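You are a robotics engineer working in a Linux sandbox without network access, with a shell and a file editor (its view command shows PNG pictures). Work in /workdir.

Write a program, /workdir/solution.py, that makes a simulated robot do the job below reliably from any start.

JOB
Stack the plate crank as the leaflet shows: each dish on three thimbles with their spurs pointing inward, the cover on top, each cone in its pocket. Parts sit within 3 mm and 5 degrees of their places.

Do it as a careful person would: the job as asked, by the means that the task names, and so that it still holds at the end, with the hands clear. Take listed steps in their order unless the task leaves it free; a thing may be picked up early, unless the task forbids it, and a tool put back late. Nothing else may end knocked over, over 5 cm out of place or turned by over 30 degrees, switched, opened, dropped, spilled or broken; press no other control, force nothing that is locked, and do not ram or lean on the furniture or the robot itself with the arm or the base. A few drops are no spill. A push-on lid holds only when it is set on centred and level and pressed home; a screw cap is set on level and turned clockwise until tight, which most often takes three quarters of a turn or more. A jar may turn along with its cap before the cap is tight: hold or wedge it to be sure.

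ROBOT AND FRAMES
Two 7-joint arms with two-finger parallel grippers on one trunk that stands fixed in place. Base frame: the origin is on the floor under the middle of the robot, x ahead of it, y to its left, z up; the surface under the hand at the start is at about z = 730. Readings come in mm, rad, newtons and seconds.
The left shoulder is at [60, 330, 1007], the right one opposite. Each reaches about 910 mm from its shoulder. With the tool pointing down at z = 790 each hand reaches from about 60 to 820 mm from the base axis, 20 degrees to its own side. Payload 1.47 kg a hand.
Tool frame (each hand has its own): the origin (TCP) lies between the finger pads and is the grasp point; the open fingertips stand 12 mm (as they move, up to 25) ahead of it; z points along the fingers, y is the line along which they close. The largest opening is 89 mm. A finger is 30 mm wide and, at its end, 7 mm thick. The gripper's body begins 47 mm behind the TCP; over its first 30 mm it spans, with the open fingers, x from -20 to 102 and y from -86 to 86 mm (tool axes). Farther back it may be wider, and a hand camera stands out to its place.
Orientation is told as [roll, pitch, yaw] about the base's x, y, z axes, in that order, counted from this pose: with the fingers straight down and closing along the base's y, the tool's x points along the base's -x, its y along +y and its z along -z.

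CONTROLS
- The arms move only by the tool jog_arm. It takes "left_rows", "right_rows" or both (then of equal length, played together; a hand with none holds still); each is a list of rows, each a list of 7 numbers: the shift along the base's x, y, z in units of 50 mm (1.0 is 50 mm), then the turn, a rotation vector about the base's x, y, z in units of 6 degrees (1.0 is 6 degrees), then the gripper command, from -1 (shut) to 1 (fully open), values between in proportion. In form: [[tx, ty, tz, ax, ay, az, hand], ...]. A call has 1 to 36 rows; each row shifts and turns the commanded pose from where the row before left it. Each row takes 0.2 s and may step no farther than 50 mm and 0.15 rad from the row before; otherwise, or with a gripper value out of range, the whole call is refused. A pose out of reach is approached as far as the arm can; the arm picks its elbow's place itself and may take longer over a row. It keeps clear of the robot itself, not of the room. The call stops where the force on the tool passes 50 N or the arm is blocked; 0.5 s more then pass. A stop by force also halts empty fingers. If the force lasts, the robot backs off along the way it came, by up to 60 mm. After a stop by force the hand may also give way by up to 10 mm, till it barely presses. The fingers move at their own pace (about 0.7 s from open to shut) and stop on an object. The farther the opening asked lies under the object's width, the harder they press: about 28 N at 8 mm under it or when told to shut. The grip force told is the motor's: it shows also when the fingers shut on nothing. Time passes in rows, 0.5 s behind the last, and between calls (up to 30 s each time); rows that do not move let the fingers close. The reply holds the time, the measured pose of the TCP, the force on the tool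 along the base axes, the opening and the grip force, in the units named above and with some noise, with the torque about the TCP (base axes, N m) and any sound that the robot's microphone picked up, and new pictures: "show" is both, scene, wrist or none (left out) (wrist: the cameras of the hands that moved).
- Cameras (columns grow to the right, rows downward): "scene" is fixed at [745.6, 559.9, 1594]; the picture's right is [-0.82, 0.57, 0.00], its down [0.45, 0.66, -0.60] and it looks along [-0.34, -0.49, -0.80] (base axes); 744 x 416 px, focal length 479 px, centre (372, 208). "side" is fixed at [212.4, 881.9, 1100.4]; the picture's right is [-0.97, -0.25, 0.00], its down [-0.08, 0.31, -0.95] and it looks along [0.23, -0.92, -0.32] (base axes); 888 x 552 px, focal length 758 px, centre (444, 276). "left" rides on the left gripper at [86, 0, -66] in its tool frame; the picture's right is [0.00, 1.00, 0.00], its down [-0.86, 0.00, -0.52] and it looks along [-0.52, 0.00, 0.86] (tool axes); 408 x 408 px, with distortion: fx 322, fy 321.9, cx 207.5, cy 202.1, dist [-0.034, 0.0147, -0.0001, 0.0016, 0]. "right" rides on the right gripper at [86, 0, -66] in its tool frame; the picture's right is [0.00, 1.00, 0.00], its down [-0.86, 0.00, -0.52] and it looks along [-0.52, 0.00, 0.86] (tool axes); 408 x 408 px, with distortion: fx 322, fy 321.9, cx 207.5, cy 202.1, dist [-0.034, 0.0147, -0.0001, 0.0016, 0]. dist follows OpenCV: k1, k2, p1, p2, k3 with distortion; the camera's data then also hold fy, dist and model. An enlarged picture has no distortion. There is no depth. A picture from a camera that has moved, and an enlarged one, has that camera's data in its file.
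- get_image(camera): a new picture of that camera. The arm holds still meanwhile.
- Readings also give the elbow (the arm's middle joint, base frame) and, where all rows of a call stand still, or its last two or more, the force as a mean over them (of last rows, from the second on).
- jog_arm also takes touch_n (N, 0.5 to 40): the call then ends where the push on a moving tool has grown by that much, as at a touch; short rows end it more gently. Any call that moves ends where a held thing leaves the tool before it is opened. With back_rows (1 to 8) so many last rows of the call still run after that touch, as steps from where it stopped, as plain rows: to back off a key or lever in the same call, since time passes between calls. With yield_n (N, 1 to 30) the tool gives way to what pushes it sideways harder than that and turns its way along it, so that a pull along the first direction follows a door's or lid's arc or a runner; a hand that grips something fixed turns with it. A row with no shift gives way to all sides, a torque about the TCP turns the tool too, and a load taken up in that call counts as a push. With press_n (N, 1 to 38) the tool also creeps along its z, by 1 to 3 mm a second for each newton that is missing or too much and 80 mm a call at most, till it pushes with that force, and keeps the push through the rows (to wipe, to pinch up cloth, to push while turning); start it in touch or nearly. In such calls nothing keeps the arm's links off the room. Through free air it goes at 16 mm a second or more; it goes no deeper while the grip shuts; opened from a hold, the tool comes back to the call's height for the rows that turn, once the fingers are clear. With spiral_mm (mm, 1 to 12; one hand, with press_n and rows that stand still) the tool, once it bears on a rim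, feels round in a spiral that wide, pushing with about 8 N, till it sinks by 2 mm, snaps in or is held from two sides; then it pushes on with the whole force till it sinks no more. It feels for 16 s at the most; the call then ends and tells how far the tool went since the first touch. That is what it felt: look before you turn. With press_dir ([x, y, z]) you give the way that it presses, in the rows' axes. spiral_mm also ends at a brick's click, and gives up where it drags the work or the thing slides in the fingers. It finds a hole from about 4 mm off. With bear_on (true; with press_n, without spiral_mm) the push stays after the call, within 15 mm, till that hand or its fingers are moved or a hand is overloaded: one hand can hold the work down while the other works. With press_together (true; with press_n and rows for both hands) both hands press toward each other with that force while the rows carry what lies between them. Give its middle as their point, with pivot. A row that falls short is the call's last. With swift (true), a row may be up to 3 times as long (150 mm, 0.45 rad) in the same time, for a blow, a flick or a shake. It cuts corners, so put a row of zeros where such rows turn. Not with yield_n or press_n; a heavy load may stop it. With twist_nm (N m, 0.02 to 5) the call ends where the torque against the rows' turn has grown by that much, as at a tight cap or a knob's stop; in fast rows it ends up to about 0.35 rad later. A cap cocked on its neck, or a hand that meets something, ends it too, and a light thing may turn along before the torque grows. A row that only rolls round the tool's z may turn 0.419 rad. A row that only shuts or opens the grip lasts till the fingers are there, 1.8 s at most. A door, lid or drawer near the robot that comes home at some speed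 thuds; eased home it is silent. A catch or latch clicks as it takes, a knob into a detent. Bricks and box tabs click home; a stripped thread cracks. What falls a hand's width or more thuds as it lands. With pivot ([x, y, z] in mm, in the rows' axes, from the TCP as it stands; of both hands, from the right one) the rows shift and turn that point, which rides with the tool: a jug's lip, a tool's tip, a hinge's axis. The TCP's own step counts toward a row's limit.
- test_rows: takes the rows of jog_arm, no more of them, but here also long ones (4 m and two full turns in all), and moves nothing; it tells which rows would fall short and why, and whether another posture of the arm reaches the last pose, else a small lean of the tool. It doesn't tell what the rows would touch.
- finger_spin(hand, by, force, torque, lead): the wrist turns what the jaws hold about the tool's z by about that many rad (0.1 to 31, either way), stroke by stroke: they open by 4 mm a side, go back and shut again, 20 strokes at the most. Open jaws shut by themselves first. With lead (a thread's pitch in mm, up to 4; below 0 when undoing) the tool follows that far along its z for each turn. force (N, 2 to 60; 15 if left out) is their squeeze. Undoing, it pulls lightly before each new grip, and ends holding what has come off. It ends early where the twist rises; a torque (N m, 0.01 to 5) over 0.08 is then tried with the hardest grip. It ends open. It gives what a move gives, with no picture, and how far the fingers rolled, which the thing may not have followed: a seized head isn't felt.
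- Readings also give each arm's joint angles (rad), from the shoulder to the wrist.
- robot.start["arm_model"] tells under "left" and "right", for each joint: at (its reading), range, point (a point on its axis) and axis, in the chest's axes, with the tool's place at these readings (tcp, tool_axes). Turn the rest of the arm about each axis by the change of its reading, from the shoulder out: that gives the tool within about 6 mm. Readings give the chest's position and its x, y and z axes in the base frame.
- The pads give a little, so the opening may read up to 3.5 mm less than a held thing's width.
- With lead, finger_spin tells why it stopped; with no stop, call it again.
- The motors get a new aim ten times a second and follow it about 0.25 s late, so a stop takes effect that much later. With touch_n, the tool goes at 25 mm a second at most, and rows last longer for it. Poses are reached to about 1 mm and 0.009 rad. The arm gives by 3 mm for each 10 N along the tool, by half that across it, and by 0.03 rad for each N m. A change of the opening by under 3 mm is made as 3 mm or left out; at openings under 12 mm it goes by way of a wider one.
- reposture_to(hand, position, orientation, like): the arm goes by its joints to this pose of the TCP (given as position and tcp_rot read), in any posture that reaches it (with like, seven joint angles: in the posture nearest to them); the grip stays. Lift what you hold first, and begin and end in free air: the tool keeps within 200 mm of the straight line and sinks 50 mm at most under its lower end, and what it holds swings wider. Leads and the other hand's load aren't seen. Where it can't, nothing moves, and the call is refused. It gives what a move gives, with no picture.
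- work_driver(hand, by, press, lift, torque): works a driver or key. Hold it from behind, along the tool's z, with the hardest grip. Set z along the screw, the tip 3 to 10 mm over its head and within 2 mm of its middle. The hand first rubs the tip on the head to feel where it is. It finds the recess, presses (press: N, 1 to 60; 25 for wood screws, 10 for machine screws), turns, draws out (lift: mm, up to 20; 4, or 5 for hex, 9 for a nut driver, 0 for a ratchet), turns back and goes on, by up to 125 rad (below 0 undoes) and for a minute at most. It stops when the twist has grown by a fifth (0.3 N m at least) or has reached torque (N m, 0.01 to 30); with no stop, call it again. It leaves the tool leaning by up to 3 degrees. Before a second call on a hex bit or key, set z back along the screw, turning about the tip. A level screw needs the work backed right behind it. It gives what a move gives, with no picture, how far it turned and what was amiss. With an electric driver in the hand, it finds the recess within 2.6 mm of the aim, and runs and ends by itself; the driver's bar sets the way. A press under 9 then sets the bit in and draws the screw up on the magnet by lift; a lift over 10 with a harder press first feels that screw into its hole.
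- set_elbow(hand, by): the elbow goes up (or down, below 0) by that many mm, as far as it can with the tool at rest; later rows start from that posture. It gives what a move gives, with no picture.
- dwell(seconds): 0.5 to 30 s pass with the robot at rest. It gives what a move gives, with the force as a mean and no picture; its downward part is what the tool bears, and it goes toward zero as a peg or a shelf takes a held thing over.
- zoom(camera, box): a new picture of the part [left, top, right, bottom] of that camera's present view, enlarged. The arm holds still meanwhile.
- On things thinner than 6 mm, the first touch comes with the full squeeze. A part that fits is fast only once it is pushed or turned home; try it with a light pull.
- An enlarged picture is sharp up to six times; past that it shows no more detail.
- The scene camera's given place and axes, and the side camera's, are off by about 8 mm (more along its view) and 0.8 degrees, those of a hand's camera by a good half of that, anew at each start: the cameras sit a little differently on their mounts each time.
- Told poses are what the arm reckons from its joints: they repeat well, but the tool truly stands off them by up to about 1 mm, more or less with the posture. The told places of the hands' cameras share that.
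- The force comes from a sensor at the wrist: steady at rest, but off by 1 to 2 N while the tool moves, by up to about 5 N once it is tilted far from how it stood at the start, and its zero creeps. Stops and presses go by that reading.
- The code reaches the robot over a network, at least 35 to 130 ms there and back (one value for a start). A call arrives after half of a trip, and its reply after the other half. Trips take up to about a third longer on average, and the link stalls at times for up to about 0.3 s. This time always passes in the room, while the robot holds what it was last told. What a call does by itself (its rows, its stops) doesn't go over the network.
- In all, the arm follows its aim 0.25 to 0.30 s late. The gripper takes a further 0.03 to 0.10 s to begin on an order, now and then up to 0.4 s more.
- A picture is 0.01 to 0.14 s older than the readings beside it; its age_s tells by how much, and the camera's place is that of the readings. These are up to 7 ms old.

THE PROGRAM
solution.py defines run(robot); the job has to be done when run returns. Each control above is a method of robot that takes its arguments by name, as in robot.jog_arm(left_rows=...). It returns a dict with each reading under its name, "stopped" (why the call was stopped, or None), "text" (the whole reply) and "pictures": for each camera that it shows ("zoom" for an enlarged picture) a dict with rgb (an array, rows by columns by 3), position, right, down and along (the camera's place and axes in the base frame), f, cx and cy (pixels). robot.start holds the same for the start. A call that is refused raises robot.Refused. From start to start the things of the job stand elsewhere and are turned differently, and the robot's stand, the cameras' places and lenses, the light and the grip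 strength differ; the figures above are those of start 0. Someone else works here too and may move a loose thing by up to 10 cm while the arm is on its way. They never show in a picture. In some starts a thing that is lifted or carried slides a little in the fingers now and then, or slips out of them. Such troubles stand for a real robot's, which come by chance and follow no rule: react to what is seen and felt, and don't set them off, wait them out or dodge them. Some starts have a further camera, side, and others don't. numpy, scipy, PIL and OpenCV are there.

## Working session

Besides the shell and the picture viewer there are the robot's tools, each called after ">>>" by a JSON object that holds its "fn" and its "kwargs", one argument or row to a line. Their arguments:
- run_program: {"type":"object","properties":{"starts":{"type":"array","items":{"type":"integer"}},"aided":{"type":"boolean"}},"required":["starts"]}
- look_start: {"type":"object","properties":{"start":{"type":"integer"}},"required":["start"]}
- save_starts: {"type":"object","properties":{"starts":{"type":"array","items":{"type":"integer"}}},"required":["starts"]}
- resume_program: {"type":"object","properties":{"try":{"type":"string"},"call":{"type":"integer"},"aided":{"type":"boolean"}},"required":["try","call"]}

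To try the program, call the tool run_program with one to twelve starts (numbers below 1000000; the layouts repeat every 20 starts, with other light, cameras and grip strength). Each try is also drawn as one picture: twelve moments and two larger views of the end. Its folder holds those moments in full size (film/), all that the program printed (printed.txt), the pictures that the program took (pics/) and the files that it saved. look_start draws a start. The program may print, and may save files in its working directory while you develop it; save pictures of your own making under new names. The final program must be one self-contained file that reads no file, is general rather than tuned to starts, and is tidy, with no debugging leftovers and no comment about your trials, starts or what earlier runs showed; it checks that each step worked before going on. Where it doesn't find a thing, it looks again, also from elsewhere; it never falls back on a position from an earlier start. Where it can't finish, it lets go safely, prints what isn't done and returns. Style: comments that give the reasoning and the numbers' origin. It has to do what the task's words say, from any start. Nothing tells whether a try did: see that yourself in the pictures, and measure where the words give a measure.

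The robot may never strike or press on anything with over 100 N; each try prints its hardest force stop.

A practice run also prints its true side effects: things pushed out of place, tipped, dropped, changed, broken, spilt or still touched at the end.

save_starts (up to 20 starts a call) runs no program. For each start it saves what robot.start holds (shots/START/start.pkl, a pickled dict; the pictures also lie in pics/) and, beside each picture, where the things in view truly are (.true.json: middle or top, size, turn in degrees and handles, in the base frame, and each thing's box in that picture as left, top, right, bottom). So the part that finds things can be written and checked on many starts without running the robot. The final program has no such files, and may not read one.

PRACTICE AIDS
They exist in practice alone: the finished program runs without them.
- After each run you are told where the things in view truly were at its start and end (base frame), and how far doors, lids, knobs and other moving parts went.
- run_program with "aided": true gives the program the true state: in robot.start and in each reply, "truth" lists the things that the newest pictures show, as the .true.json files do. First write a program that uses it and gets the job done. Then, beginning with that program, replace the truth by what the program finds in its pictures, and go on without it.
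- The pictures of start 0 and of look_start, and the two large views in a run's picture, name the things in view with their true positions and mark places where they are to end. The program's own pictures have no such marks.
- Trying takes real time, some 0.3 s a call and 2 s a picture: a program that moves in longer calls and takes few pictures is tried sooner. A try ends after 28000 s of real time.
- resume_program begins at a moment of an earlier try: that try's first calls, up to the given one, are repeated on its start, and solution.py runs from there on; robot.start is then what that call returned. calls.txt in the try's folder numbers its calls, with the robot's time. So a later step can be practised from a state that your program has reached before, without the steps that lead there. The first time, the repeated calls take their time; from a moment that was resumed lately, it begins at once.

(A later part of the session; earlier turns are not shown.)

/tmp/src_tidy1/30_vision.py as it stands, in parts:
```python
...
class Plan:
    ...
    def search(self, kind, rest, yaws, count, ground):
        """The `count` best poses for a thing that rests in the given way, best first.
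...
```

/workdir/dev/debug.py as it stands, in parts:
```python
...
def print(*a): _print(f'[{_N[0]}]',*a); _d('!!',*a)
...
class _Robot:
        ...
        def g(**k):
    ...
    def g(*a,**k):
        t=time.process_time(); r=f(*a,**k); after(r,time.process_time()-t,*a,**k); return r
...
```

```bash
cd /workdir && cat > dev/ease.py <<'EOF'
import sys,re
for r in sys.argv[1:]:
    print(r); line=''
    for l in open(r+'/debug.txt'):
        l=re.sub(r'^\[[^]]*\] *','',l.strip())
        if l.startswith('OFFSET'): line=l[7:]
        elif l.startswith('feel'): first=re.search(r'd\(([^|]*)',l).group(1).split(',')[2]; pr=[]
        elif l.startswith('press'): g=re.findall(r'\[([^]]*)\]',l); pr.append('z'+g[1].split()[2][-4:]+' F'+','.join(g[2].split()))
        elif l.startswith('eased'):
            if pr: print('  ',line or l.split(' d(')[0],f'first {float(first)-2.5:.1f}',' | '.join(pr),re.search(r'd\([^|]*',l).group(0))
            else: print('  ',line,'straight in') if line else None
            line=''
        elif l.startswith('!!'): print('  ',l)
EOF
python3 dev/ease.py runs/034_*
```

```text
runs/034_start43
   thimble 2.0 [-1.7  1.1] first 2.4 z95.4 F1.3,-2.7,4.4 d(1.2,-0.1,0.4
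   thimble 1.3 [1.  0.8] first 6.2 z95.2 F-2.7,-1.8,4.7 d(-0.2,-0.6,-0.0
   thimble 1.3 [-0.6  1.1] straight in
   thimble 1.9 [-0.1 -1.9] straight in
   thimble 1.6 [0.6 1.5] straight in
   thimble 1.9 [ 1.5 -1.2] straight in
   thimble 1.6 [ 0.1 -1.6] straight in
   thimble 2.2 [-2.2 -0.1] straight in
   thimble 1.3 [ 0.4 -1.3] straight in
   thimble 1.3 [0.3 1.3] straight in
   thimble 2.3 [-1.9  1.3] straight in
   thimble 1.2 [-0.9  0.8] straight in
   cover 2.2 [0.8 2.1] straight in
   orange cone 1.1 [ 0.3 -1.1] first 5.7 z93.4 F-0.5,3.4,0.4 | z92.6 F-1.6,0.3,4.8 d(0.6,0.6,1.6
   !! Trying again: the yellow cone has shifted too far in the fingers.
   yellow cone 1.6 [-1.6 -0.2] straight in
   purple cone 1.5 [-0.4  1.4] first 5.1 z93.7 F-0.1,-2.3,-0.6 d(0.4,-0.4,1.3
   !! The crank is stacked.
runs/034_start60
   thimble 2.0 [-1.7  1.1] straight in
   thimble 1.3 [1.  0.8] straight in
   !! Trying again: the thimble sits 0.6 mm and 6.0 degrees off its place.
   thimble 1.3 [-0.6  1.1] first 6.1 z795. F-0.5,-3.5,5.1 d(0.3,-0.5,0.3
   thimble 1.9 [-0.1 -1.9] straight in
   thimble 1.6 [0.6 1.5] straight in
   thimble 1.9 [ 1.5 -1.2] straight in
   thimble 1.6 [ 0.1 -1.6] straight in
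   thimble 2.2 [-2.2 -0.1] straight in
   thimble 1.3 [ 0.4 -1.3] straight in
   thimble 1.3 [0.3 1.3] straight in
   thimble 2.3 [-1.9  1.3] straight in
   !! Trying again: the thimble sits 2.1 mm and 6.1 degrees off its place.
   thimble 1.2 [-0.9  0.8] straight in
   cover 2.2 [0.8 2.1] straight in
   orange cone 1.1 [ 0.3 -1.1] straight in
   yellow cone 1.6 [-1.6 -0.2] first 5.3 z96.9 F2.9,0.1,0. | z94.8 F0.7,-1.2,6. d(1.1,0.4,0.4
   purple cone 1.5 [-0.4  1.4] first 6.0 z99.6 F-1.5,-2.2,4.6 | z98.9 F-2.3,-3.,7.4 | z98.8 F-0.4,-2.4,6.3 | z94.9 F0.8,-1.,5.1 d(-0.2,-1.9,1.1
   !! The crank is stacked.
runs/034_start61
   thimble 2.0 [-1.7  1.1] first 6.4 z98.2 F2.6,-2.8,1.2 | z95.5 F0.,-0.4,6.7 d(1.2,-0.4,-0.2
   thimble 1.3 [1.  0.8] straight in
   thimble 1.3 [-0.6  1.1] first 6.2 z96.9 F-2.9,-1.,4.9 d(0.2,-0.6,1.1
   !! Trying again: the jaws closed to 0 mm on the blue dish.
   thimble 1.9 [-0.1 -1.9] straight in
   thimble 1.6 [0.6 1.5] straight in
   thimble 1.9 [ 1.5 -1.2] straight in
   thimble 1.6 [ 0.1 -1.6] straight in
   thimble 2.2 [-2.2 -0.1] straight in
   thimble 1.3 [ 0.4 -1.3] straight in
   thimble 1.3 [0.3 1.3] straight in
   thimble 2.3 [-1.9  1.3] straight in
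   thimble 1.2 [-0.9  0.8] straight in
   cover 2.2 [0.8 2.1] straight in
   orange cone 1.1 [ 0.3 -1.1] straight in
   yellow cone 1.6 [-1.6 -0.2] straight in
   !! The yellow cone stopped 9.2 mm above its seat; aiming again.
   !! The yellow cone stopped 7.9 mm above its seat; aiming again.
   !! The yellow cone stopped 8.5 mm above its seat; aiming again.
   !! Trying again: the yellow cone won't go home.
   purple cone 1.5 [-0.4  1.4] first 3.9 z98.2 F-0.6,-2.8,5.7 | z98.1 F-1.4,-2.4,5.8 | z98.1 F-0.4,-1.1,5.2 | z798. F-0.1,-1.,5.2 | z97.7 F-1.4,-0.9,5.3 | z93.7 F-0.4,1.,1.5 d(-0.7,-2.8,-0.7
   !! The crank is stacked.
runs/034_start76
   thimble 2.0 [-1.7  1.1] straight in
   thimble 1.3 [1.  0.8] first 5.1 z796. F-3.3,-1.7,3.6 d(-0.4,-0.1,-0.2
   thimble 1.3 [-0.6  1.1] straight in
   thimble 1.9 [-0.1 -1.9] straight in
   thimble 1.6 [0.6 1.5] straight in
   thimble 1.9 [ 1.5 -1.2] straight in
   thimble 1.6 [ 0.1 -1.6] straight in
   thimble 2.2 [-2.2 -0.1] straight in
   thimble 1.3 [ 0.4 -1.3] straight in
   thimble 1.3 [0.3 1.3] straight in
   thimble 2.3 [-1.9  1.3] straight in
   thimble 1.2 [-0.9  0.8] straight in
   cover 2.2 [0.8 2.1] straight in
   orange cone 1.1 [ 0.3 -1.1] first 6.1 z97.7 F-2.5,-2.9,5.8 | z97.5 F-1.6,-2.1,4.4 | z93.6 F-1.,1.8,2.4 d(-1.4,-0.4,1.8
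   yellow cone 1.6 [-1.6 -0.2] straight in
   purple cone 1.5 [-0.4  1.4] first 5.2 z97.4 F-1.9,-2.6,5.3 | z97.1 F-0.9,-1.9,4.2 | z96.3 F-0.9,-1.8,4.7 | z96.3 F0.3,-0.9,4. | z93.9 F0.5,0.,0.1 d(-0.4,-2.4,1.5
   !! The crank is stacked.
```

```bash
cd /workdir && f(){ awk -F'[][ ]' -v a=$2 -v b=$3 '$2>=a && $2<=b' runs/$1/debug.txt | grep -v "measure_stack.*d(-\?0\.[0-9],-\?0\.[0-9]," | sed 's/(\(right\|left\) hand): the force.*got//' | cut -c1-190; echo; }; f 034_start61 126 150; f 034_start61 418 472; f 034_start43 412 450; f 034_start60 96 109; f 034_start60 338 350
```

```text
[127 216s]   check v27 thimble q0.76 (392.1,-9.4,758.4) y123.3 t0.1 d(-0.2,0.6,0.6|-0.0,-0.1,0.1) n1
[128 216s] plan blue dish (267.4,406.1,742.6) y0.0 t0.2 left cost 0.9 to (360.7,38.9,767.0) y123.1 t0.0 L0/0 w8 az-90 lean0 at[41.  0. 32.] tw 31/76 0.2s
[132 226s]   sight v28 blue dish q0.93 (266.8,409.1,741.8) y150.0 t0.0 d(-0.6,3.0,-0.2|-0.0,0.0,0.0) n1
[134 231s]   feel False d(-0.8,0.6,30.1|-0.1,-0.1,0.3) [-0.2 -0.6 -0.1] 24.9
[135 232s]   fingers 0 0.0 [-0.1 -0.4  0. ]
[136 233s]   fingers 24 24.1 [-0.2 -0.6 -0.1]
[136 233s] !! Trying again: the jaws closed to 0 mm on the blue dish.
[137 233s] plan blue dish (266.8,409.1,741.8) y150.0 t0.0 left cost 1.1 to (360.7,38.9,767.0) y-116.9 t0.0 L0/0 w8 az90 lean0 at[41.  0. 32.] tw 5/22 0.2s
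[141 238s]   sight v29 blue dish q0.92 (266.1,408.6,741.7) y-75.0 t0.1 d(-0.8,-0.5,-0.3|0.0,0.1,0.0) n1
[143 242s]   feel False d(0.3,-0.1,-0.0|0.0,-0.2,0.2) [ 0.1 -0.7 -0.1] 24.1
[144 244s]   fingers 0 7.3 [-0.4 -0.1 -0.3]
[149 250s]   measure_held v30 blue dish q0.78 (361.0,39.7,811.2) y-116.7 t0.1 d(0.8,-0.8,0.2|0.0,0.1,0.0) n1
[149 250s]   measure_held v30 blue dish q0.77 (361.0,39.6,811.2) y-116.7 t0.1 d(0.8,-0.8,0.1|0.1,0.1,-0.0) n27
[149 250s]   measure_stack v30 base q0.67 L395 (360.4,40.1,742.8) y3.4 t0.0 d(-0.3,1.2,0.8|-0.0,0.0,0.4)
[149 250s]   measure_stack v30 base q0.67 L400 (360.3,40.1,742.7) y3.5 t0.0 d(-0.4,1.2,0.7|-0.0,0.0,0.5)
[150 252s]   fingers 0 7.3 [-0.1 -0.5 -0.5]

[420 673s]   sight v74 yellow cone q0.87 (418.8,-358.5,742.2) y-114.0 t0.1 d(-1.1,2.2,0.2|-0.0,-0.1,6.4) n18
[422 678s]   feel False d(-0.3,0.5,0.2|0.0,0.1,-0.1) [0.1 0.1 0.4] 31.6
[423 679s]   fingers 0 21.3 [ 0.  -0.2  0.4]
[428 687s]   measure_held v75 yellow cone q0.59 (446.6,44.9,801.1) y3.4 t0.7 d(5.1,-0.3,1.0|0.6,0.2,-0.2) n1
[428 687s]   measure_held v75 yellow cone q0.64 (450.1,46.2,802.2) y3.4 t5.5 d(8.7,-0.4,-0.7|0.2,5.4,-0.2) n27
[428 687s]   measure_held v75 yellow cone q0.77 (450.1,46.3,802.2) y3.4 t5.5 d(0.0,-0.1,-0.0|0.1,0.0,-0.0) n1
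[428 687s]   measure_stack v75 base q0.63 L1829 (359.4,38.2,742.3) y3.2 t0.0 d(1.6,-0.0,0.3|0.0,0.0,-0.1)
[428 687s]   measure_stack v75 base q0.63 L1834 (359.4,38.2,742.3) y3.2 t0.0 d(1.6,-0.0,0.3|0.0,0.0,-0.1)
[430 689s]   measure_held v76 yellow cone q0.78 (444.8,43.3,803.3) y3.5 t0.2 d(0.2,0.1,-0.2|-0.1,0.1,0.0) n1
[430 689s]   measure_held v76 yellow cone q0.78 (444.9,43.4,803.5) y3.4 t0.2 d(0.4,0.1,-0.4|-0.0,-0.2,0.1) n27
[430 689s]   measure_stack v76 base q0.60 L1904 (359.8,38.1,742.1) y3.3 t0.0 d(2.0,-0.1,0.1|0.0,0.0,-0.0)
[430 689s]   measure_stack v76 base q0.60 L1902 (359.9,38.1,742.2) y3.3 t0.0 d(2.1,-0.1,0.2|0.0,0.0,-0.0)
[430 689s] OFFSET yellow cone 1.6 [-1.6 -0.2]
[431 691s]   fingers 0 20.7 [0.2 0.1 0.3]
[433 694s] STOP stopped in row 5  [([454.1, 43.9, 800.8], 20.7)]
[433 694s]   feel True d(0.1,0.1,11.7|-0.1,-0.2,0.2) [ 0.  -0.1  0.8] 20.7
[433 694s]   eased yellow cone d(0.1,0.1,9.2|-0.1,-0.2,0.2)
[433 694s] !! The yellow cone stopped 9.2 mm above its seat; aiming again.
[435 695s]   measure_held v77 yellow cone q0.80 (442.3,42.6,803.3) y2.9 t0.7 d(-0.3,0.1,0.3|-0.0,-0.2,0.0) n1
[435 695s]   measure_held v77 yellow cone q0.80 (441.9,42.4,802.9) y2.9 t0.4 d(-0.6,0.1,0.7|-0.0,0.1,0.0) n27
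[436 696s]   fingers 0 20.7 [ 0.1 -0.2  0.2]
[438 699s] STOP stopped in row 5  [([453.8, 45.6, 800.8], 20.7)]
[438 699s]   feel True d(-0.0,0.5,10.4|-0.2,0.0,-0.4) [0.  0.  0.6] 20.7
[438 699s]   eased yellow cone d(-0.0,0.5,7.9|-0.2,0.0,-0.4)
[438 699s] !! The yellow cone stopped 7.9 mm above its seat; aiming again.
[440 700s]   measure_held v78 yellow cone q0.79 (443.0,43.2,803.7) y3.5 t0.2 d(0.2,-0.0,-0.2|-0.0,0.1,0.0) n1
[440 700s]   measure_held v78 yellow cone q0.78 (443.3,43.3,803.9) y3.5 t0.3 d(0.3,-0.0,-0.5|-0.0,-0.3,0.0) n27
[441 702s]   fingers 0 20.7 [ 0.3 -0.2  0.1]
[443 704s] STOP stopped in row 4  [([453.7, 44.5, 800.7], 20.7)]
[443 704s]   feel True d(0.1,-0.0,11.0|0.3,0.2,0.1) [ 0.1 -0.3  0.5] 20.7
[443 704s]   eased yellow cone d(0.1,-0.0,8.5|0.3,0.2,0.1)
[443 704s] !! The yellow cone stopped 8.5 mm above its seat; aiming again.
[443 704s] !! Trying again: the yellow cone won't go home.
[444 705s]   fingers 0 20.7 [ 0.3 -0.1  0.4]
[448 714s]   feel False d(0.4,0.2,1.3|0.1,-0.1,0.0) [ 0.  -0.3  2.9] 20.7
[449 716s]   fingers 31 31.6 [0.5 0.  0.7]
[451 717s] plan yellow cone (526.4,-110.1,742.0) y90.0 t0.0 right cost 8.0 to (444.7,42.9,758.0) y3.2 t0.0 L22/22 w21 az-16 lean-22 at[ 9. -0. 36.] tw 48/-56 2.3s
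[455 723s]   sight v79 yellow cone q0.87 (526.3,-112.7,742.3) y89.1 t0.1 d(-0.1,-2.5,0.3|0.0,0.1,-0.9) n18
[457 728s]   feel False d(0.0,-0.5,0.2|0.0,0.0,-0.0) [0.2 0.  0.6] 31.6
[458 729s]   fingers 0 21.3 [ 0.  -0.1  0.7]
[463 736s]   measure_held v80 yellow cone q0.71 (445.1,43.0,803.6) y3.3 t0.7 d(0.2,-0.5,-1.3|0.1,0.9,-0.0) n1
[463 736s]   measure_held v80 yellow cone q0.69 (445.1,43.0,803.4) y3.3 t1.7 d(0.3,-0.4,-1.1|0.1,1.8,-0.1) n27
[463 736s]   measure_stack v80 base q0.56 L2104 (360.2,39.2,742.9) y3.2 t0.1 d(0.4,1.1,0.9|0.1,-0.0,-0.0)
[463 736s]   measure_stack v80 base q0.56 L2112 (359.9,39.1,742.5) y3.2 t0.0 d(0.1,1.0,0.5|0.0,-0.0,-0.0)
[464 738s]   fingers 0 21.3 [0.  0.1 0.5]
[466 742s] STOP stopped in row 10  [([453.9, 44.0, 794.4], 21.3)]
[466 742s]   feel True d(0.1,0.1,3.2|0.0,-0.0,0.0) [-0.2 -0.2  0.8] 21.3
[466 742s]   eased yellow cone d(0.1,0.1,0.7|0.0,-0.0,0.0)
[467 743s]   fingers 31 31.6 [ 0.1 -0.1  0.3]
[469 744s]   measure_stack v81 base q0.57 L1438 (360.4,39.5,743.4) y3.1 t0.0 d(0.6,1.4,1.4|0.0,-0.0,-0.1)
[469 744s]   measure_stack v81 base q0.56 L1453 (360.0,39.5,743.0) y3.1 t0.0 d(0.2,1.4,1.0|0.0,-0.0,-0.1)
[469 744s]   check v81 yellow cone q0.77 (445.6,44.7,760.0) y3.0 t0.4 d(0.4,0.5,0.5|0.4,0.1,-0.1) n1
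[470 744s] plan purple cone (557.8,-169.9,743.5) y-104.9 t0.1 right cost 5.7 to (442.2,86.8,758.0) y3.2 t0.0 L8/8 w21 az16 lean-8 at[17.  2. 34.] tw -105/-27 1.5s

[414 639s]   sight v73 yellow cone q0.86 (581.5,-486.2,741.8) y-114.1 t0.1 d(-0.5,0.8,-0.2|0.1,-0.0,-2.5) n18
[416 643s]   feel False d(0.0,-0.2,-0.2|-0.2,0.1,0.2) [-0.8  0.1  0.2] 30.7
[417 644s]   fingers 0 21.3 [-0.7  0.   0.3]
[422 650s]   measure_held v74 yellow cone q0.61 (445.8,-175.0,804.2) y-97.0 t2.6 d(-0.0,-0.2,-0.8|-0.2,2.8,-0.1) n1
[422 650s]   measure_held v74 yellow cone q0.65 (446.1,-176.8,804.6) y-97.7 t6.1 d(1.7,-0.2,-1.5|-0.3,6.2,0.6) n27
[422 650s]   measure_held v74 yellow cone q0.71 (446.0,-176.9,804.7) y-97.8 t6.3 d(0.1,0.1,-0.0|-0.1,0.3,0.1) n1
[424 652s]   measure_held v75 yellow cone q0.73 (445.6,-174.6,802.5) y-97.2 t1.3 d(0.4,0.0,-0.0|0.0,1.1,0.0) n1
[424 652s]   measure_held v75 yellow cone q0.71 (445.7,-174.8,802.6) y-97.2 t1.4 d(0.6,-0.0,-0.2|0.0,1.2,0.1) n27
[424 652s] !! Trying again: the yellow cone has shifted too far in the fingers.
[425 654s]   fingers 0 21.3 [-0.8  0.2  0.1]
[429 665s] STOP stopped in row 10  [([458.5, -287.6, 774.1], 21.3)]
[429 665s]   feel True d(0.7,-0.1,0.1|-0.0,0.2,-0.0) [-0.6  0.1  0.5] 21.3
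[430 666s]   fingers 31 32.0 [-0.8  0.   0.2]
[432 667s] plan yellow cone (450.9,-305.3,742.0) y60.0 t0.0 right cost 8.8 to (445.4,-174.8,758.0) y-97.1 t0.0 L22/22 w21 az-16 lean-22 at[ 9. -0. 36.] tw 39/-134 2.4s
[436 673s]   sight v76 yellow cone q0.84 (450.8,-307.3,742.0) y62.3 t0.1 d(-0.1,-2.0,-0.0|-0.0,0.0,2.3) n18
[438 678s]   feel False d(0.0,-0.3,0.8|-0.1,0.0,-0.2) [-0.6  0.   0.4] 32.0
[439 679s]   fingers 0 20.8 [-0.7  0.   0.2]
[444 688s]   measure_held v77 yellow cone q0.66 (445.7,-174.3,802.9) y-97.1 t0.5 d(0.2,-0.0,-0.6|-0.1,0.3,0.1) n1
[444 688s]   measure_held v77 yellow cone q0.65 (445.8,-174.2,802.9) y-97.4 t0.5 d(0.1,-0.0,-0.5|-0.0,0.3,0.4) n27
[444 688s]   measure_stack v77 base q0.52 L2144 (456.3,-89.4,741.5) y-97.1 t0.0 d(0.5,1.0,-0.5|0.0,-0.0,-0.1)
[444 688s]   measure_stack v77 base q0.52 L2141 (456.3,-89.4,741.5) y-97.1 t0.0 d(0.5,1.0,-0.5|0.0,-0.0,-0.1)
[444 688s] OFFSET yellow cone 1.6 [-1.6 -0.2]
[445 689s]   fingers 0 20.8 [-0.9  0.   0.3]
[447 693s] STOP stopped in row 10  [([443.9, -182.8, 793.9], 20.8)]
[447 693s]   feel True d(1.2,0.1,3.3|0.2,-0.1,0.1) [-0.9  0.   0.7] 20.8
[447 693s]   eased yellow cone d(1.2,0.1,0.8|0.2,-0.1,0.1)
[448 694s]   fingers 31 31.7 [-1.1  0.   0.2]
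[450 695s]   measure_stack v78 base q0.54 L1484 (456.3,-88.7,740.8) y-97.1 t0.0 d(0.5,1.8,-1.2|-0.0,-0.0,0.0)
[450 695s]   measure_stack v78 base q0.54 L1474 (456.2,-88.9,741.1) y-97.0 t0.0 d(0.4,1.5,-0.9|-0.0,-0.0,0.0)
[450 695s]   check v78 yellow cone q0.76 (445.3,-173.3,757.5) y-98.0 t0.5 d(-0.5,-0.3,0.7|-0.5,-0.1,-1.0) n1

[97 171s]   feel False d(0.6,-0.1,0.6|0.3,-0.0,-0.2) [-0.2 -0.2  0.1] 36.3
[98 172s]   fingers 0 22.1 [-0.1 -0.2  0.1]
[103 178s]   measure_held v23 thimble q0.61 (538.5,-35.0,803.2) y-179.6 t0.2 d(-0.3,0.0,-0.1|-0.0,0.1,-0.3) n1
[103 178s]   measure_held v23 thimble q0.60 (538.5,-35.0,803.2) y-179.6 t0.2 d(-0.3,0.0,-0.1|-0.0,0.1,-0.3) n27
[103 178s] OFFSET thimble 1.3 [1.  0.8]
[104 179s]   fingers 0 22.1 [-0.1  0.  -0.3]
[106 183s] STOP stopped in row 12  [([539.0, -34.3, 796.0], 21.6)]
[106 183s]   feel True d(-0.6,-0.8,2.6|0.1,-0.0,0.0) [-0.6 -0.6  0. ] 21.6
[106 183s]   eased thimble d(-0.6,-0.8,0.1|0.1,-0.0,0.0)
[107 184s]   fingers 32 32.9 [-0.2 -0.2  0. ]
[109 185s]   check v24 thimble q0.74 (539.3,-34.0,758.4) y-174.1 t0.1 d(0.2,0.4,0.4|0.1,-0.0,6.0) n1
[109 185s] !! Trying again: the thimble sits 0.6 mm and 6.0 degrees off its place.

[339 516s]   feel False d(0.3,0.1,0.5|0.1,0.1,0.2) [ 0.1 -0.2 -0.3] 36.3
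[340 517s]   fingers 0 22.1 [ 0.   0.  -0.2]
[344 523s]   measure_held v62 thimble q0.59 (538.8,-33.8,892.9) y-174.2 t0.5 d(-0.2,-0.0,-0.2|0.0,0.3,-5.7) n1
[344 523s]   measure_held v62 thimble q0.58 (538.8,-33.6,892.8) y179.9 t0.3 d(-0.4,-0.0,-0.2|-0.0,0.1,0.1) n27
[344 523s]   measure_stack v62 base q0.64 L963 (481.1,-33.2,741.3) y-179.9 t0.0 d(0.2,1.1,-0.7|0.0,0.0,0.1)
[344 523s]   measure_stack v62 base q0.65 L964 (481.1,-33.0,741.1) y-179.9 t0.0 d(0.2,1.3,-0.9|0.0,-0.0,0.1)
[344 523s] OFFSET thimble 2.3 [-1.9  1.3]
[345 524s]   fingers 0 22.1 [-0.1 -0.1 -0.6]
[347 528s] STOP stopped in row 12  [([537.7, -32.6, 885.6], 22.1)]
[347 528s]   feel True d(0.5,-0.4,3.8|0.2,0.2,-0.1) [ 0.1 -0.1  0.4] 22.1
[347 528s]   eased thimble d(0.5,-0.4,1.3|0.2,0.2,-0.1)
[348 530s]   fingers 32 32.4 [-0.2  0.1 -0.4]
[350 530s]   check v63 thimble q0.78 (537.8,-32.1,848.2) y174.5 t0.9 d(-1.6,1.2,0.4|-0.2,-0.9,-6.0) n1
[350 530s] !! Trying again: the thimble sits 2.1 mm and 6.1 degrees off its place.
```

```bash
cd /workdir && grep -n "^ *13[2-4]\b" runs/034_start61/calls.txt | cut -c1-700; grep -h "feel False" runs/0[23]*/debug.txt | python3 -c "
import sys,re,numpy as np
d=np.array([[float(x) for x in re.search(r'd\(([^|]*)',l).group(1).split(',')] for l in sys.stdin]); n=np.linalg.norm(d,axis=1); print(len(n),np.sort(n)[-8:].round(1))"
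cat > /tmp/ty.py <<'EOF'
import glob,re,numpy as np
R=[]
for p in sorted(glob.glob('/workdir/runs/0[23]*/debug.txt')):
    run=p.split('/')[-2]
    if run<'023' or run[:3] in('025','027','028','029','033','034'): continue
    h=None
    for l in open(p):
        if ' plan thimble' in l and 'NONE' not in l: az=int(re.search(r' az(\S+)',l).group(1)); h=None
        if 'measure_held' in l and 'thimble' in l and h is None: h=float(re.search(r'\|[^)]*,(\S+)\)',l).group(1))
        if ' check ' in l and 'thimble' in l and h is not None: R.append((az,h,float(re.search(r'\|[^)]*,(\S+)\)',l).group(1))))
R=np.array(R); print(len(R))
for a in np.unique(abs(R[:,0])):
    m=abs(R[:,0])==a; h,c=R[m,1],R[m,2]
    print(a,m.sum(),'held sd %.2f check sd %.2f'%(h.std(),c.std()),'without held measure: sd %.2f'%((c-h).std()),'half %.2f'%((c-h/2).std()))
print(R[(abs(R[:,1])>1.8)|(abs(R[:,2])>2)])
EOF
python3 /tmp/ty.py
```

```text
132:132 226.4 s zoom
133:133 227.5 s jog_arm
134:134 230.8 s jog_arm
1166 [ 2.4  2.4  2.4  2.6  3.9  4.3  4.6 30.1]
411
15.0 3 held sd 1.97 check sd 0.09 without held measure: sd 1.89 half 0.90
30.0 29 held sd 1.03 check sd 0.48 without held measure: sd 1.07 half 0.65
45.0 52 held sd 0.55 check sd 0.34 without held measure: sd 0.67 half 0.46
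60.0 219 held sd 0.63 check sd 0.40 without held measure: sd 0.70 half 0.47
75.0 63 held sd 0.96 check sd 0.34 without held measure: sd 1.07 half 0.63
90.0 37 held sd 1.55 check sd 2.30 without held measure: sd 2.48 half 2.26
105.0 8 held sd 2.09 check sd 0.61 without held measure: sd 1.76 half 0.80
[[ 9.00e+01 -6.00e+00  5.00e-01]
 [ 6.00e+01  3.00e+00 -6.00e-01]
 [-3.00e+01  4.30e+00  1.00e-01]
 [-7.50e+01 -4.40e+00  2.00e-01]
 [-6.00e+01 -2.50e+00 -3.00e-01]
 [-6.00e+01 -2.70e+00  0.00e+00]
 [-3.00e+01  3.60e+00  3.00e-01]
 [ 7.50e+01  3.10e+00  5.00e-01]
 [ 6.00e+01  2.60e+00  7.00e-01]
 [ 1.50e+01 -2.40e+00  1.00e-01]
 [ 7.50e+01  2.50e+00 -6.00e-01]
 [-1.50e+01  2.40e+00  3.00e-01]
 [ 7.50e+01  3.10e+00 -2.00e-01]
 [-7.50e+01 -2.90e+00  6.00e-01]
 [ 6.00e+01  2.90e+00  2.00e-01]
 [ 9.00e+01  1.00e-01 -9.30e+00]
 [-9.00e+01  1.00e+00  9.00e+00]
 [-4.50e+01  2.20e+00 -1.00e-01]
 [-1.05e+02  4.20e+00 -4.00e-01]
 [-1.05e+02  5.00e+00  1.20e+00]
 [ 9.00e+01 -5.40e+00  2.00e-01]
 [-6.00e+01  1.70e+00  2.10e+00]
 [-4.50e+01  2.10e+00 -3.00e-01]
 [-6.00e+01 -2.60e+00  2.00e-01]
 [-6.00e+01 -2.30e+00 -5.00e-01]
 [ 9.00e+01 -5.40e+00 -4.90e+00]]
```

```bash
cd /workdir; ls; wc -l src/*; cat src/40_hand.py
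```

```text
build.sh
dev
mont.py
pics
runs
shots
solution.py
src
start0
tr.py
   33 src/00_head.py
  186 src/10_geometry.py
  151 src/20_models.py
  306 src/30_vision.py
  204 src/40_hand.py
  166 src/50_bench.py
  145 src/60_grasps.py
  595 src/70_job.py
 1786 total

# ----------------------------------------------------------------------------------------------
# Moving a hand
# ----------------------------------------------------------------------------------------------

DOWN = np.diag([-1.0, 1.0, -1.0])       # the tool's axes at zero roll, pitch and yaw
OPEN = 89.0
# From the arm's model: this point of the tool frame is level with the wrist's bend, 76 mm beside it.
WRIST = (0, 0, -247)


class Trouble(Exception):
    """A step didn't work; the message says what was seen or felt."""


class Stuck(Exception):
    """The job can't go on."""


def tool_pose(at, yaw, lean=(0.0, 0.0, 0.0)):
    """Fingers down, turned by yaw about the vertical, then tipped by the rotation vector `lean`."""
    return pose(at, turn_by(lean) @ about('z', yaw) @ DOWN)


def yaw_and_lean(tool):
    """The reverse of tool_pose."""
    axis = np.cross(-UP, tool[:3, 2])
    lean = axis * np.arctan2(norm(axis), -tool[2, 2]) / (norm(axis) + 1e-12)
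    return yaw_of(turn_by(-lean) @ tool[:3, :3] @ DOWN), lean


class Hand:
    """One arm with its gripper and camera."""

    def __init__(self, robot, side):
        self.robot, self.side = robot, side
        self.sign = 1 if side == 'left' else -1
        start = robot.start
        self.shoulder = np.add(start['chest position'], start['arm_model'][side]['point'][1])
        self.offset = np.zeros(3)       # added to told positions, so that both arms agree on the base
        self.cast = np.zeros(2)         # of its camera's colours
        self.command = 1.0              # the gripper's
        self.read(start)
        self.aim = self.pose            # the commanded pose, from which the next rows count
        self.lens = start['pictures'][side]
        self.told_mount = inv(self.pose) @ camera_pose(self.lens)
        self.mount, self.mount_doubt = self.told_mount, 4.0     # the camera in the tool frame; mm

    def call(self, control, **arguments):
        try:
            return getattr(self.robot, control)(**arguments)
        except self.robot.Refused as refusal:
            raise Trouble(f'the robot refused {control} ({refusal})') from refusal

    def read(self, reply):
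        """Takes in a reply's readings; returns why the call was stopped, if it was."""
        def own(name):
            return reply[f'{self.side}_{name}']
        turn = Rotation.from_euler('xyz', own('tcp_rot')).as_matrix() @ DOWN
        self.pose = pose(self.offset + own('position'), turn)
        self.opening, self.force = own('opening'), np.array(own('wrist_force'))
        self.last_joint, self.elbow = np.degrees(own('joint angles')[6]), np.array(own('elbow'))
        return reply['stopped']

    def shift(self, by):
        """Corrects where the hand is believed to be."""
        self.offset = self.offset + by
        self.pose, self.aim = pose(by) @ self.pose, pose(by) @ self.aim

    def bearing(self, at):
        """The direction from the shoulder to a point."""
        return heading(at[:2] - self.shoulder[:2])

    def twist(self, tool):
        """The last joint's angle, near enough: 0 with the camera on the side away from the shoulder."""
        return wrap(yaw_and_lean(tool)[0] - self.bearing(tool[:3, 3]) - 180)

    def stretch(self, tool):
        """From the shoulder to the wrist's bend."""
        x, y, z = moved(inv(tool), self.shoulder) - WRIST
        return np.hypot(np.hypot(x, y) - 76, z)

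    def strain(self, tool):
        """How awkward a pose is for the arm: 0 for an easy one, infinite for one not to be tried."""
        twist, stretch = abs(self.twist(tool)), self.stretch(tool)
        lean = np.degrees(norm(yaw_and_lean(tool)[1]))
        # The last joint ends at 175 degrees, and the straight arm measures 649 mm; a leaning hand
        # needs the margins. Leaning farther, the gripper's body would lie on the table.
        if twist > 152 or stretch > 635 or lean > 66:
            return np.inf
        return (max(0, twist - 90) / 50) ** 2 + (max(0, stretch - 540) / 70) ** 2 + (lean / 30) ** 2

    def path(self, start, goal, shares):
        """Poses on the straight way between two, never turning through the last joint's stop."""
        a, b = (np.r_[tool[:3, 3], self.twist(tool), yaw_and_lean(tool)[1]] for tool in (start, goal))
        if start is self.aim:
            # Close to the stop, only the joint's own reading tells which side of it the hand is on.
            a[3] = self.sign * self.last_joint + wrap(a[3] - self.sign * self.last_joint)
        states = [a + (b - a) * share for share in shares]
        return [tool_pose(s[:3], s[3] + self.bearing(s) + 180, s[4:]) for s in states]

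    def rows(self, goals, stride=45.0, turn=0.14):
        """Rows through these poses; the steps stay a little under a row's limits, 50 mm and 0.15 rad."""
        rows = []
        for start, goal in zip([self.aim] + goals, goals):
            def steps(shares):
                path = self.path(start, goal, shares)
                return np.array([step_between(*pair) for pair in zip(path, path[1:])])

            shift = norm(goal[:3, 3] - start[:3, 3])
            angle = 16 * norm(steps(np.linspace(0, 1, 17))[:, 3:], axis=1).max()
            # A short last step, 3 mm or one degree, lets the arm come to rest before the call ends.
            last = 1 / max(shift / min(3, stride), np.degrees(angle), 1)
            count = int(np.ceil(max(shift / stride, angle / turn) * (1 - last))) if last < 0.5 else 0
            shares = np.r_[np.linspace(0, 1 - last, count + 1), 1]
            rows += [[*step[:3] / 50, *np.degrees(step[3:]) / 6, self.command] for step in steps(shares)]
        return np.array(rows).tolist()

    def jog(self, rows, **options):
        """Plays the rows, 36 a call; returns why they were stopped, if they were."""
        for first in range(0, len(rows), 36):
            part = rows[first:first + 36]
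            stopped = self.read(self.call('jog_arm', **{f'{self.side}_rows': part}, **options))
            for row in part:
                self.aim = nudged(self.aim, np.r_[np.multiply(row[:3], 50), np.radians(row[3:6]) * 6])
            # The arm rests up to 1 mm off its aim, anew after each move. Counting from the reading
            # would pass that on to the next move, so the reading only draws the aim toward it,
            # unless the arm has missed by about twice its precision.
            miss = step_between(self.aim, self.pose)
            fell_short = stopped or norm(miss[:3]) > 2 or norm(miss[3:]) > 0.015
            self.aim = nudged(self.aim, miss * (1 if fell_short else 0.3))
            if stopped:
                return stopped
        return None

    def raise_elbow(self):
        """Over many moves the elbow drifts sideways, toward the wall and the first joint's stop."""
        wrist, elbow = moved(self.pose, WRIST) - self.shoulder, self.elbow - self.shoulder
        if abs(np.cross(wrist, elbow)[2]) > 60 * norm(wrist[:2]):       # 60 mm out of the upright plane
            self.read(self.call('set_elbow', hand=self.side, by=400))
            self.aim = self.pose

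    def can_follow(self, goals):
        """Whether the arm reaches all along this way. Nothing moves, so the rows may be long."""
        reply = self.call('test_rows', **{f'{self.side}_rows': self.rows(goals, 500, 0.8)[:36]})
        return not reply.get(f'{self.side} hand would fall short')

    def move(self, goal, opening=None, exact=True):
        """A move through free air; the fingers go to `opening` on the way.

        An `exact` one has failed if it misses by four times the arm's precision.
        """
        if opening is not None:
            self.set_command(opening)
        stopped = self.jog(self.rows([goal]))
        miss = step_between(self.pose, goal)
        if stopped or exact and (norm(miss[:3]) > 4 or norm(miss[3:]) > 0.04):
            raise Trouble(f'the {self.side} hand ended {norm(miss[:3]):.0f} mm from its goal'
                          f' ({stopped or "out of reach"})')

    def feel(self, goal, newtons, stride):
        """A slow move that ends at a touch; returns whether there was one.

        The force reads up to 2 N off on the way, so 3 N is the lightest touch that can be trusted.
        """
        return bool(self.jog(self.rows([goal], stride), touch_n=newtons))

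    def press_down(self, newtons, shift):
        """Presses down while shifting sideways; the still rows give a steady reading of the force."""
        rows = [[*step / 50, 0, 0, 0, self.command] for step in (shift, *np.zeros((3, 3)))]
        self.jog(np.array(rows).tolist(), press_n=newtons, press_dir=[0, 0, -1])

    def set_command(self, opening):
        """The opening is linear in the command, from -0.6 mm (pressed shut) to 89 mm."""
        self.command = float(np.clip((opening + 0.6) / 44.8 - 1, -1, 1))

    def fingers(self, opening):
        self.set_command(opening)
        self.jog([[0.0] * 6 + [self.command]])

    def facing(self, point, distance, yaw, tip=0.0):
        """The tool pose that has the point in mid picture, with the hand tipped about the jaws' line."""
        turn = about('z', yaw) @ DOWN @ about('y', tip)
        return pose(point - turn @ moved(self.told_mount, (0, 0, distance)), turn)

    def look(self, points=None, margin=8.0):
        """A view of these points and `margin` mm round them, or the camera's whole view.

        Even that is taken as an enlarged picture, since those are free of distortion.
        """
        size = self.lens['rgb'].shape[0]
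        box = [0, 0, size, size]
        if points is not None:
            local = moved(inv(self.pose @ self.mount), points)
            depth = np.maximum(local[:, 2:], 30)
            lens = self.lens
            pixels = lens['f'] * local[:, :2] / depth + (lens['cx'], lens['cy'])
            low, high = np.clip(pixels.min(0), 0, size), np.clip(pixels.max(0), 0, size)
            # Enlarging past four times adds blur and grain rather than detail.
            half = int(np.clip((high - low).max() / 2 + margin * lens['f'] / depth.mean(), size // 8, size // 2))
            u, v = np.clip((low + high) / 2, half, size - half).astype(int).tolist()
            box = [u - half, v - half, u + half, v + half]
        return View(self, self.call('zoom', camera=self.side, box=box)['pictures']['zoom'])
```

```bash
cd /workdir; cat src/60_grasps.py
```

```text
# ----------------------------------------------------------------------------------------------
# Choosing a grasp that suits both the place where a part lies and the place where it goes
# ----------------------------------------------------------------------------------------------

# Costs only rank the options: 1 is a slight drawback, and 3 one that is worth a detour.
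# tool: the tool's pose in the part's frame; width: what the jaws then hold; opening: before that.
Grasp = collections.namedtuple('Grasp', 'cost tool width opening')
Move = collections.namedtuple('Move', 'cost hand grasp start goal')


def grasps(point, azimuth, width, play, floor, top, leans, slides=(0,), cost=0.0):
    """Level jaws on an upright line through `point`, with the camera toward `azimuth`.

    The jaws come down `play` mm clear of each side. The fingers reach down to the height `floor`
    and the gripped faces end at `top`; they have to hold at least 4 mm. The hand may lean about
    the jaws' line, and the part may sit `slide` mm off the middle of the 31 mm pads.
    """
    for lean, slide in itertools.product(leans, slides):
        turn = about('z', azimuth + 180) @ DOWN @ about('y', lean)
        height = floor + 15.5 * abs(turn[2, 0]) + slide * turn[2, 0]
        if top - height >= 4:
            lost = (height - floor) / (top - floor)
            tool = pose((*point, height) - turn @ (slide, 0, fingertips(0)), turn)
            yield Grasp(cost + 3 * lost + abs(slide) / 20, tool, width, width + 2 * play)


def placing_grasps():
    """Grasps that hold a part in a well-known pose and leave it free to go into its place."""
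    table = collections.defaultdict(list)
    # A thimble: the tips stay 3 mm above the spur. With the spur about 60 degrees to one side, the
    # camera sees both it and the peg below; past 120 degrees the thimble hides it.
    for azimuth in range(-120, 121, 15):
        table['thimble'] += grasps((0, 0), azimuth, 22, 7, SPUR_TOP + 3, 29, (0, -15, 15, -30, 30),
                                   cost=((abs(azimuth) - 60) / 50) ** 2)
    # A dish is wider than the jaws open, so they pinch its wall. The flat inner pad meets it with
    # its edges, 37 mm from the middle, and the outer one at 45 mm. The tips stay 3 mm over its floor.
    for azimuth in (-90, 90):
        table['dish'] += grasps((41, 0), azimuth, 8, 8, 7.5, 16.5, (0, -10, 10))
    # The cover: by its knob, with the tips 3 mm above its arms.
    for azimuth in range(0, 360, 15):
        table['cover'] += grasps((0, 0), azimuth, 25.5, 7, 10.5, 25, (0, -15, 15))
    # A cone: by its foot, with the tips 2 mm above the rack. One pad lies on a slanted side, which
    # settles at 16 degrees, and the other on the far corner; or both lie on the parallel sides.
    leans, slides = (0, -8, 8, -15, 15, -22, 22, -30, 30), (0, -5, 5, -9, 9)
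    for half_turn in (0, 180):
        for side in (-1, 1):
            table['cone'] += grasps((4.9, -side), half_turn + 16.1 * side, 21, 5, 7.5, 15.5, leans, slides)
        table['cone'] += grasps((0, 0), half_turn + 90, 16, 5, 7.5, 15.5, leans, slides)
    return table


def makeshift_grasps():
    """Grasps that only serve to bring a part to a spot where a placing grasp gets at it."""
    table = collections.defaultdict(list)
    # A cone whose foot is hemmed in: by its spire, one pad on a face and one on the far edge.
    for (point, azimuth), half_turn in itertools.product((((-1, 0), 90), ((1, -2), 31), ((1, 2), -31)), (0, 180)):
        table['cone'] += grasps(point, azimuth + half_turn, 9.5, 8, 19, 57, (0, -15, 15, -30, 30), cost=2.0)
    # A fallen part: across its axis, with the tips 2 mm above the ground and clear of the spur or
    # the foot. A hand that leans toward the part's top can stand it up by leaning the other way;
    # with the camera underneath it can lean 35 degrees at most. In a tight spot: end to end.
    # Each way (azimuth, lean) has its own height on the part, at which the pads' middle crosses it.
    ways = (0, 0), (180, 0), (0, -28), (0, -35), (180, 55), (180, 62)
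    for kind, width, heights in (('thimble', 22, (28, 28, 21, 18, 13, 12)), ('cone', 9.5, (34, 34, 32, 31, 27, 25))):
        for rest in RESTS[kind][1:]:
            own = [grasp for (azimuth, lean), height in zip(ways, heights)
                   for grasp in grasps(moved(rest, (0, 0, height))[:2], azimuth, width, 7, 2, 40, [lean])]
            own += [grasp for azimuth in (-90, 90)
                    for grasp in grasps((0, 0), azimuth, 2 * SHAPES[kind].half[2], 6, 2, 40, [0], (0, -9, 9), 2.0)]
            table[kind] += [grasp._replace(tool=inv(rest) @ grasp.tool) for grasp in own]
    return table


PLACING, MAKESHIFT = placing_grasps(), makeshift_grasps()
# Turns about its own axis that leave a part as it is: where it lies, and in its place. A dish's
# grip (its +x side) has to come down between two columns, which stand at 60, 180 and 300 degrees.
ALIKE = {'dish': range(0, 360, 15)}
ALIKE_IN_PLACE = {'dish': (0, 120, 240), 'cover': (0, 120, 240)}


def crowding(bench, tool, opening, but, room=4.0):
    """How tight it is for a hand that comes straight down to this pose; infinite if it can't.

    The `room` needed covers a part's measured place (2 mm), the arm (1 mm) and the hand's model.
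    From 14 mm on, more room is no better.
    """
    if bench.inside_board(moved(tool, WRIST)) < -170:       # the wall is 300 mm behind the board
        return np.inf
    shape = hand_shape(round(opening))
    # Heights are known better than outlines, so 3 mm less room will do underneath.
    gaps = bench.gaps(shape, lifted(tool, 3), but)
    for height in (20, 45, 80):
        if gaps.min() >= room:
            gaps = np.minimum(gaps, bench.gaps(shape, lifted(tool, height), but))
    return np.sum((np.maximum(0, 14 - gaps) / 6) ** 2) if gaps.min() >= room else np.inf


def choose_move(bench, hands, thing, offered, goals, shunned, reaches):
    """The easiest way to take a part to one of the goals with one of the offered grasps, or None.

    `hands` and `goals` pair each with a cost of its own; `shunned` are tool poses that have failed.
    `reaches`, if given, has the last word on whether a hand can follow a list of poses.
    """
    starts = [thing.pose @ flat(yaw=yaw) for yaw in ALIKE.get(thing.kind, [0])]
    options = []
    for (cost, hand), grasp in itertools.product(hands, offered):
        # The jaws' line has to be within 24 degrees of level, or one finger meets the ground first.
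        takes, puts = ([(extra + hand.strain(at @ grasp.tool), at) for extra, at in end
                        if abs((at @ grasp.tool)[2, 1]) < 0.4] for end in ([(0, at) for at in starts], goals))
        options += [Move(cost + grasp.cost + a + b, hand, grasp, start, goal)
                    for (a, start), (b, goal) in itertools.product(takes, puts) if a + b < np.inf]
    options.sort(key=lambda move: move.cost)
    known, out_of_reach = {}, collections.defaultdict(set)

    def tightness(move, at):
        """The further cost of one end of a move."""
        key = id(at), id(move.grasp)
        if key in out_of_reach[move.hand]:
            return np.inf
        if key not in known:
            tool = at @ move.grasp.tool
            repeats = sum(alike(tool, bad, doubt(12, 12, 10, 20)) for bad in shunned)
            known[key] = crowding(bench, tool, move.grasp.opening, thing) + 3 * repeats
        # Where an arm has fallen short, the like poses will mostly be out of its reach as well.
        return known[key] + 0.3 * len(out_of_reach[move.hand])

    for _ in range(20):
        # The room round the hand is slow to work out, so only for options that may still win.
        best, least = None, np.inf
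        for move in options:
            cost = move.cost
            if cost >= least:
                break
            cost += tightness(move, move.start)
            if cost < least and cost + tightness(move, move.goal) < least:
                best, least = move, cost + tightness(move, move.goal)
        if best is None:
            return None
        take, put = best.start @ best.grasp.tool, best.goal @ best.grasp.tool
        way = [lifted(take, 100), take, lifted(take, 100), lifted(put, 60), put]
        if not reaches or reaches(best.hand, way):
            return best._replace(cost=least)
        end = best.goal if reaches(best.hand, way[:2]) else best.start
        out_of_reach[best.hand].add((id(end), id(best.grasp)))
    return None
```

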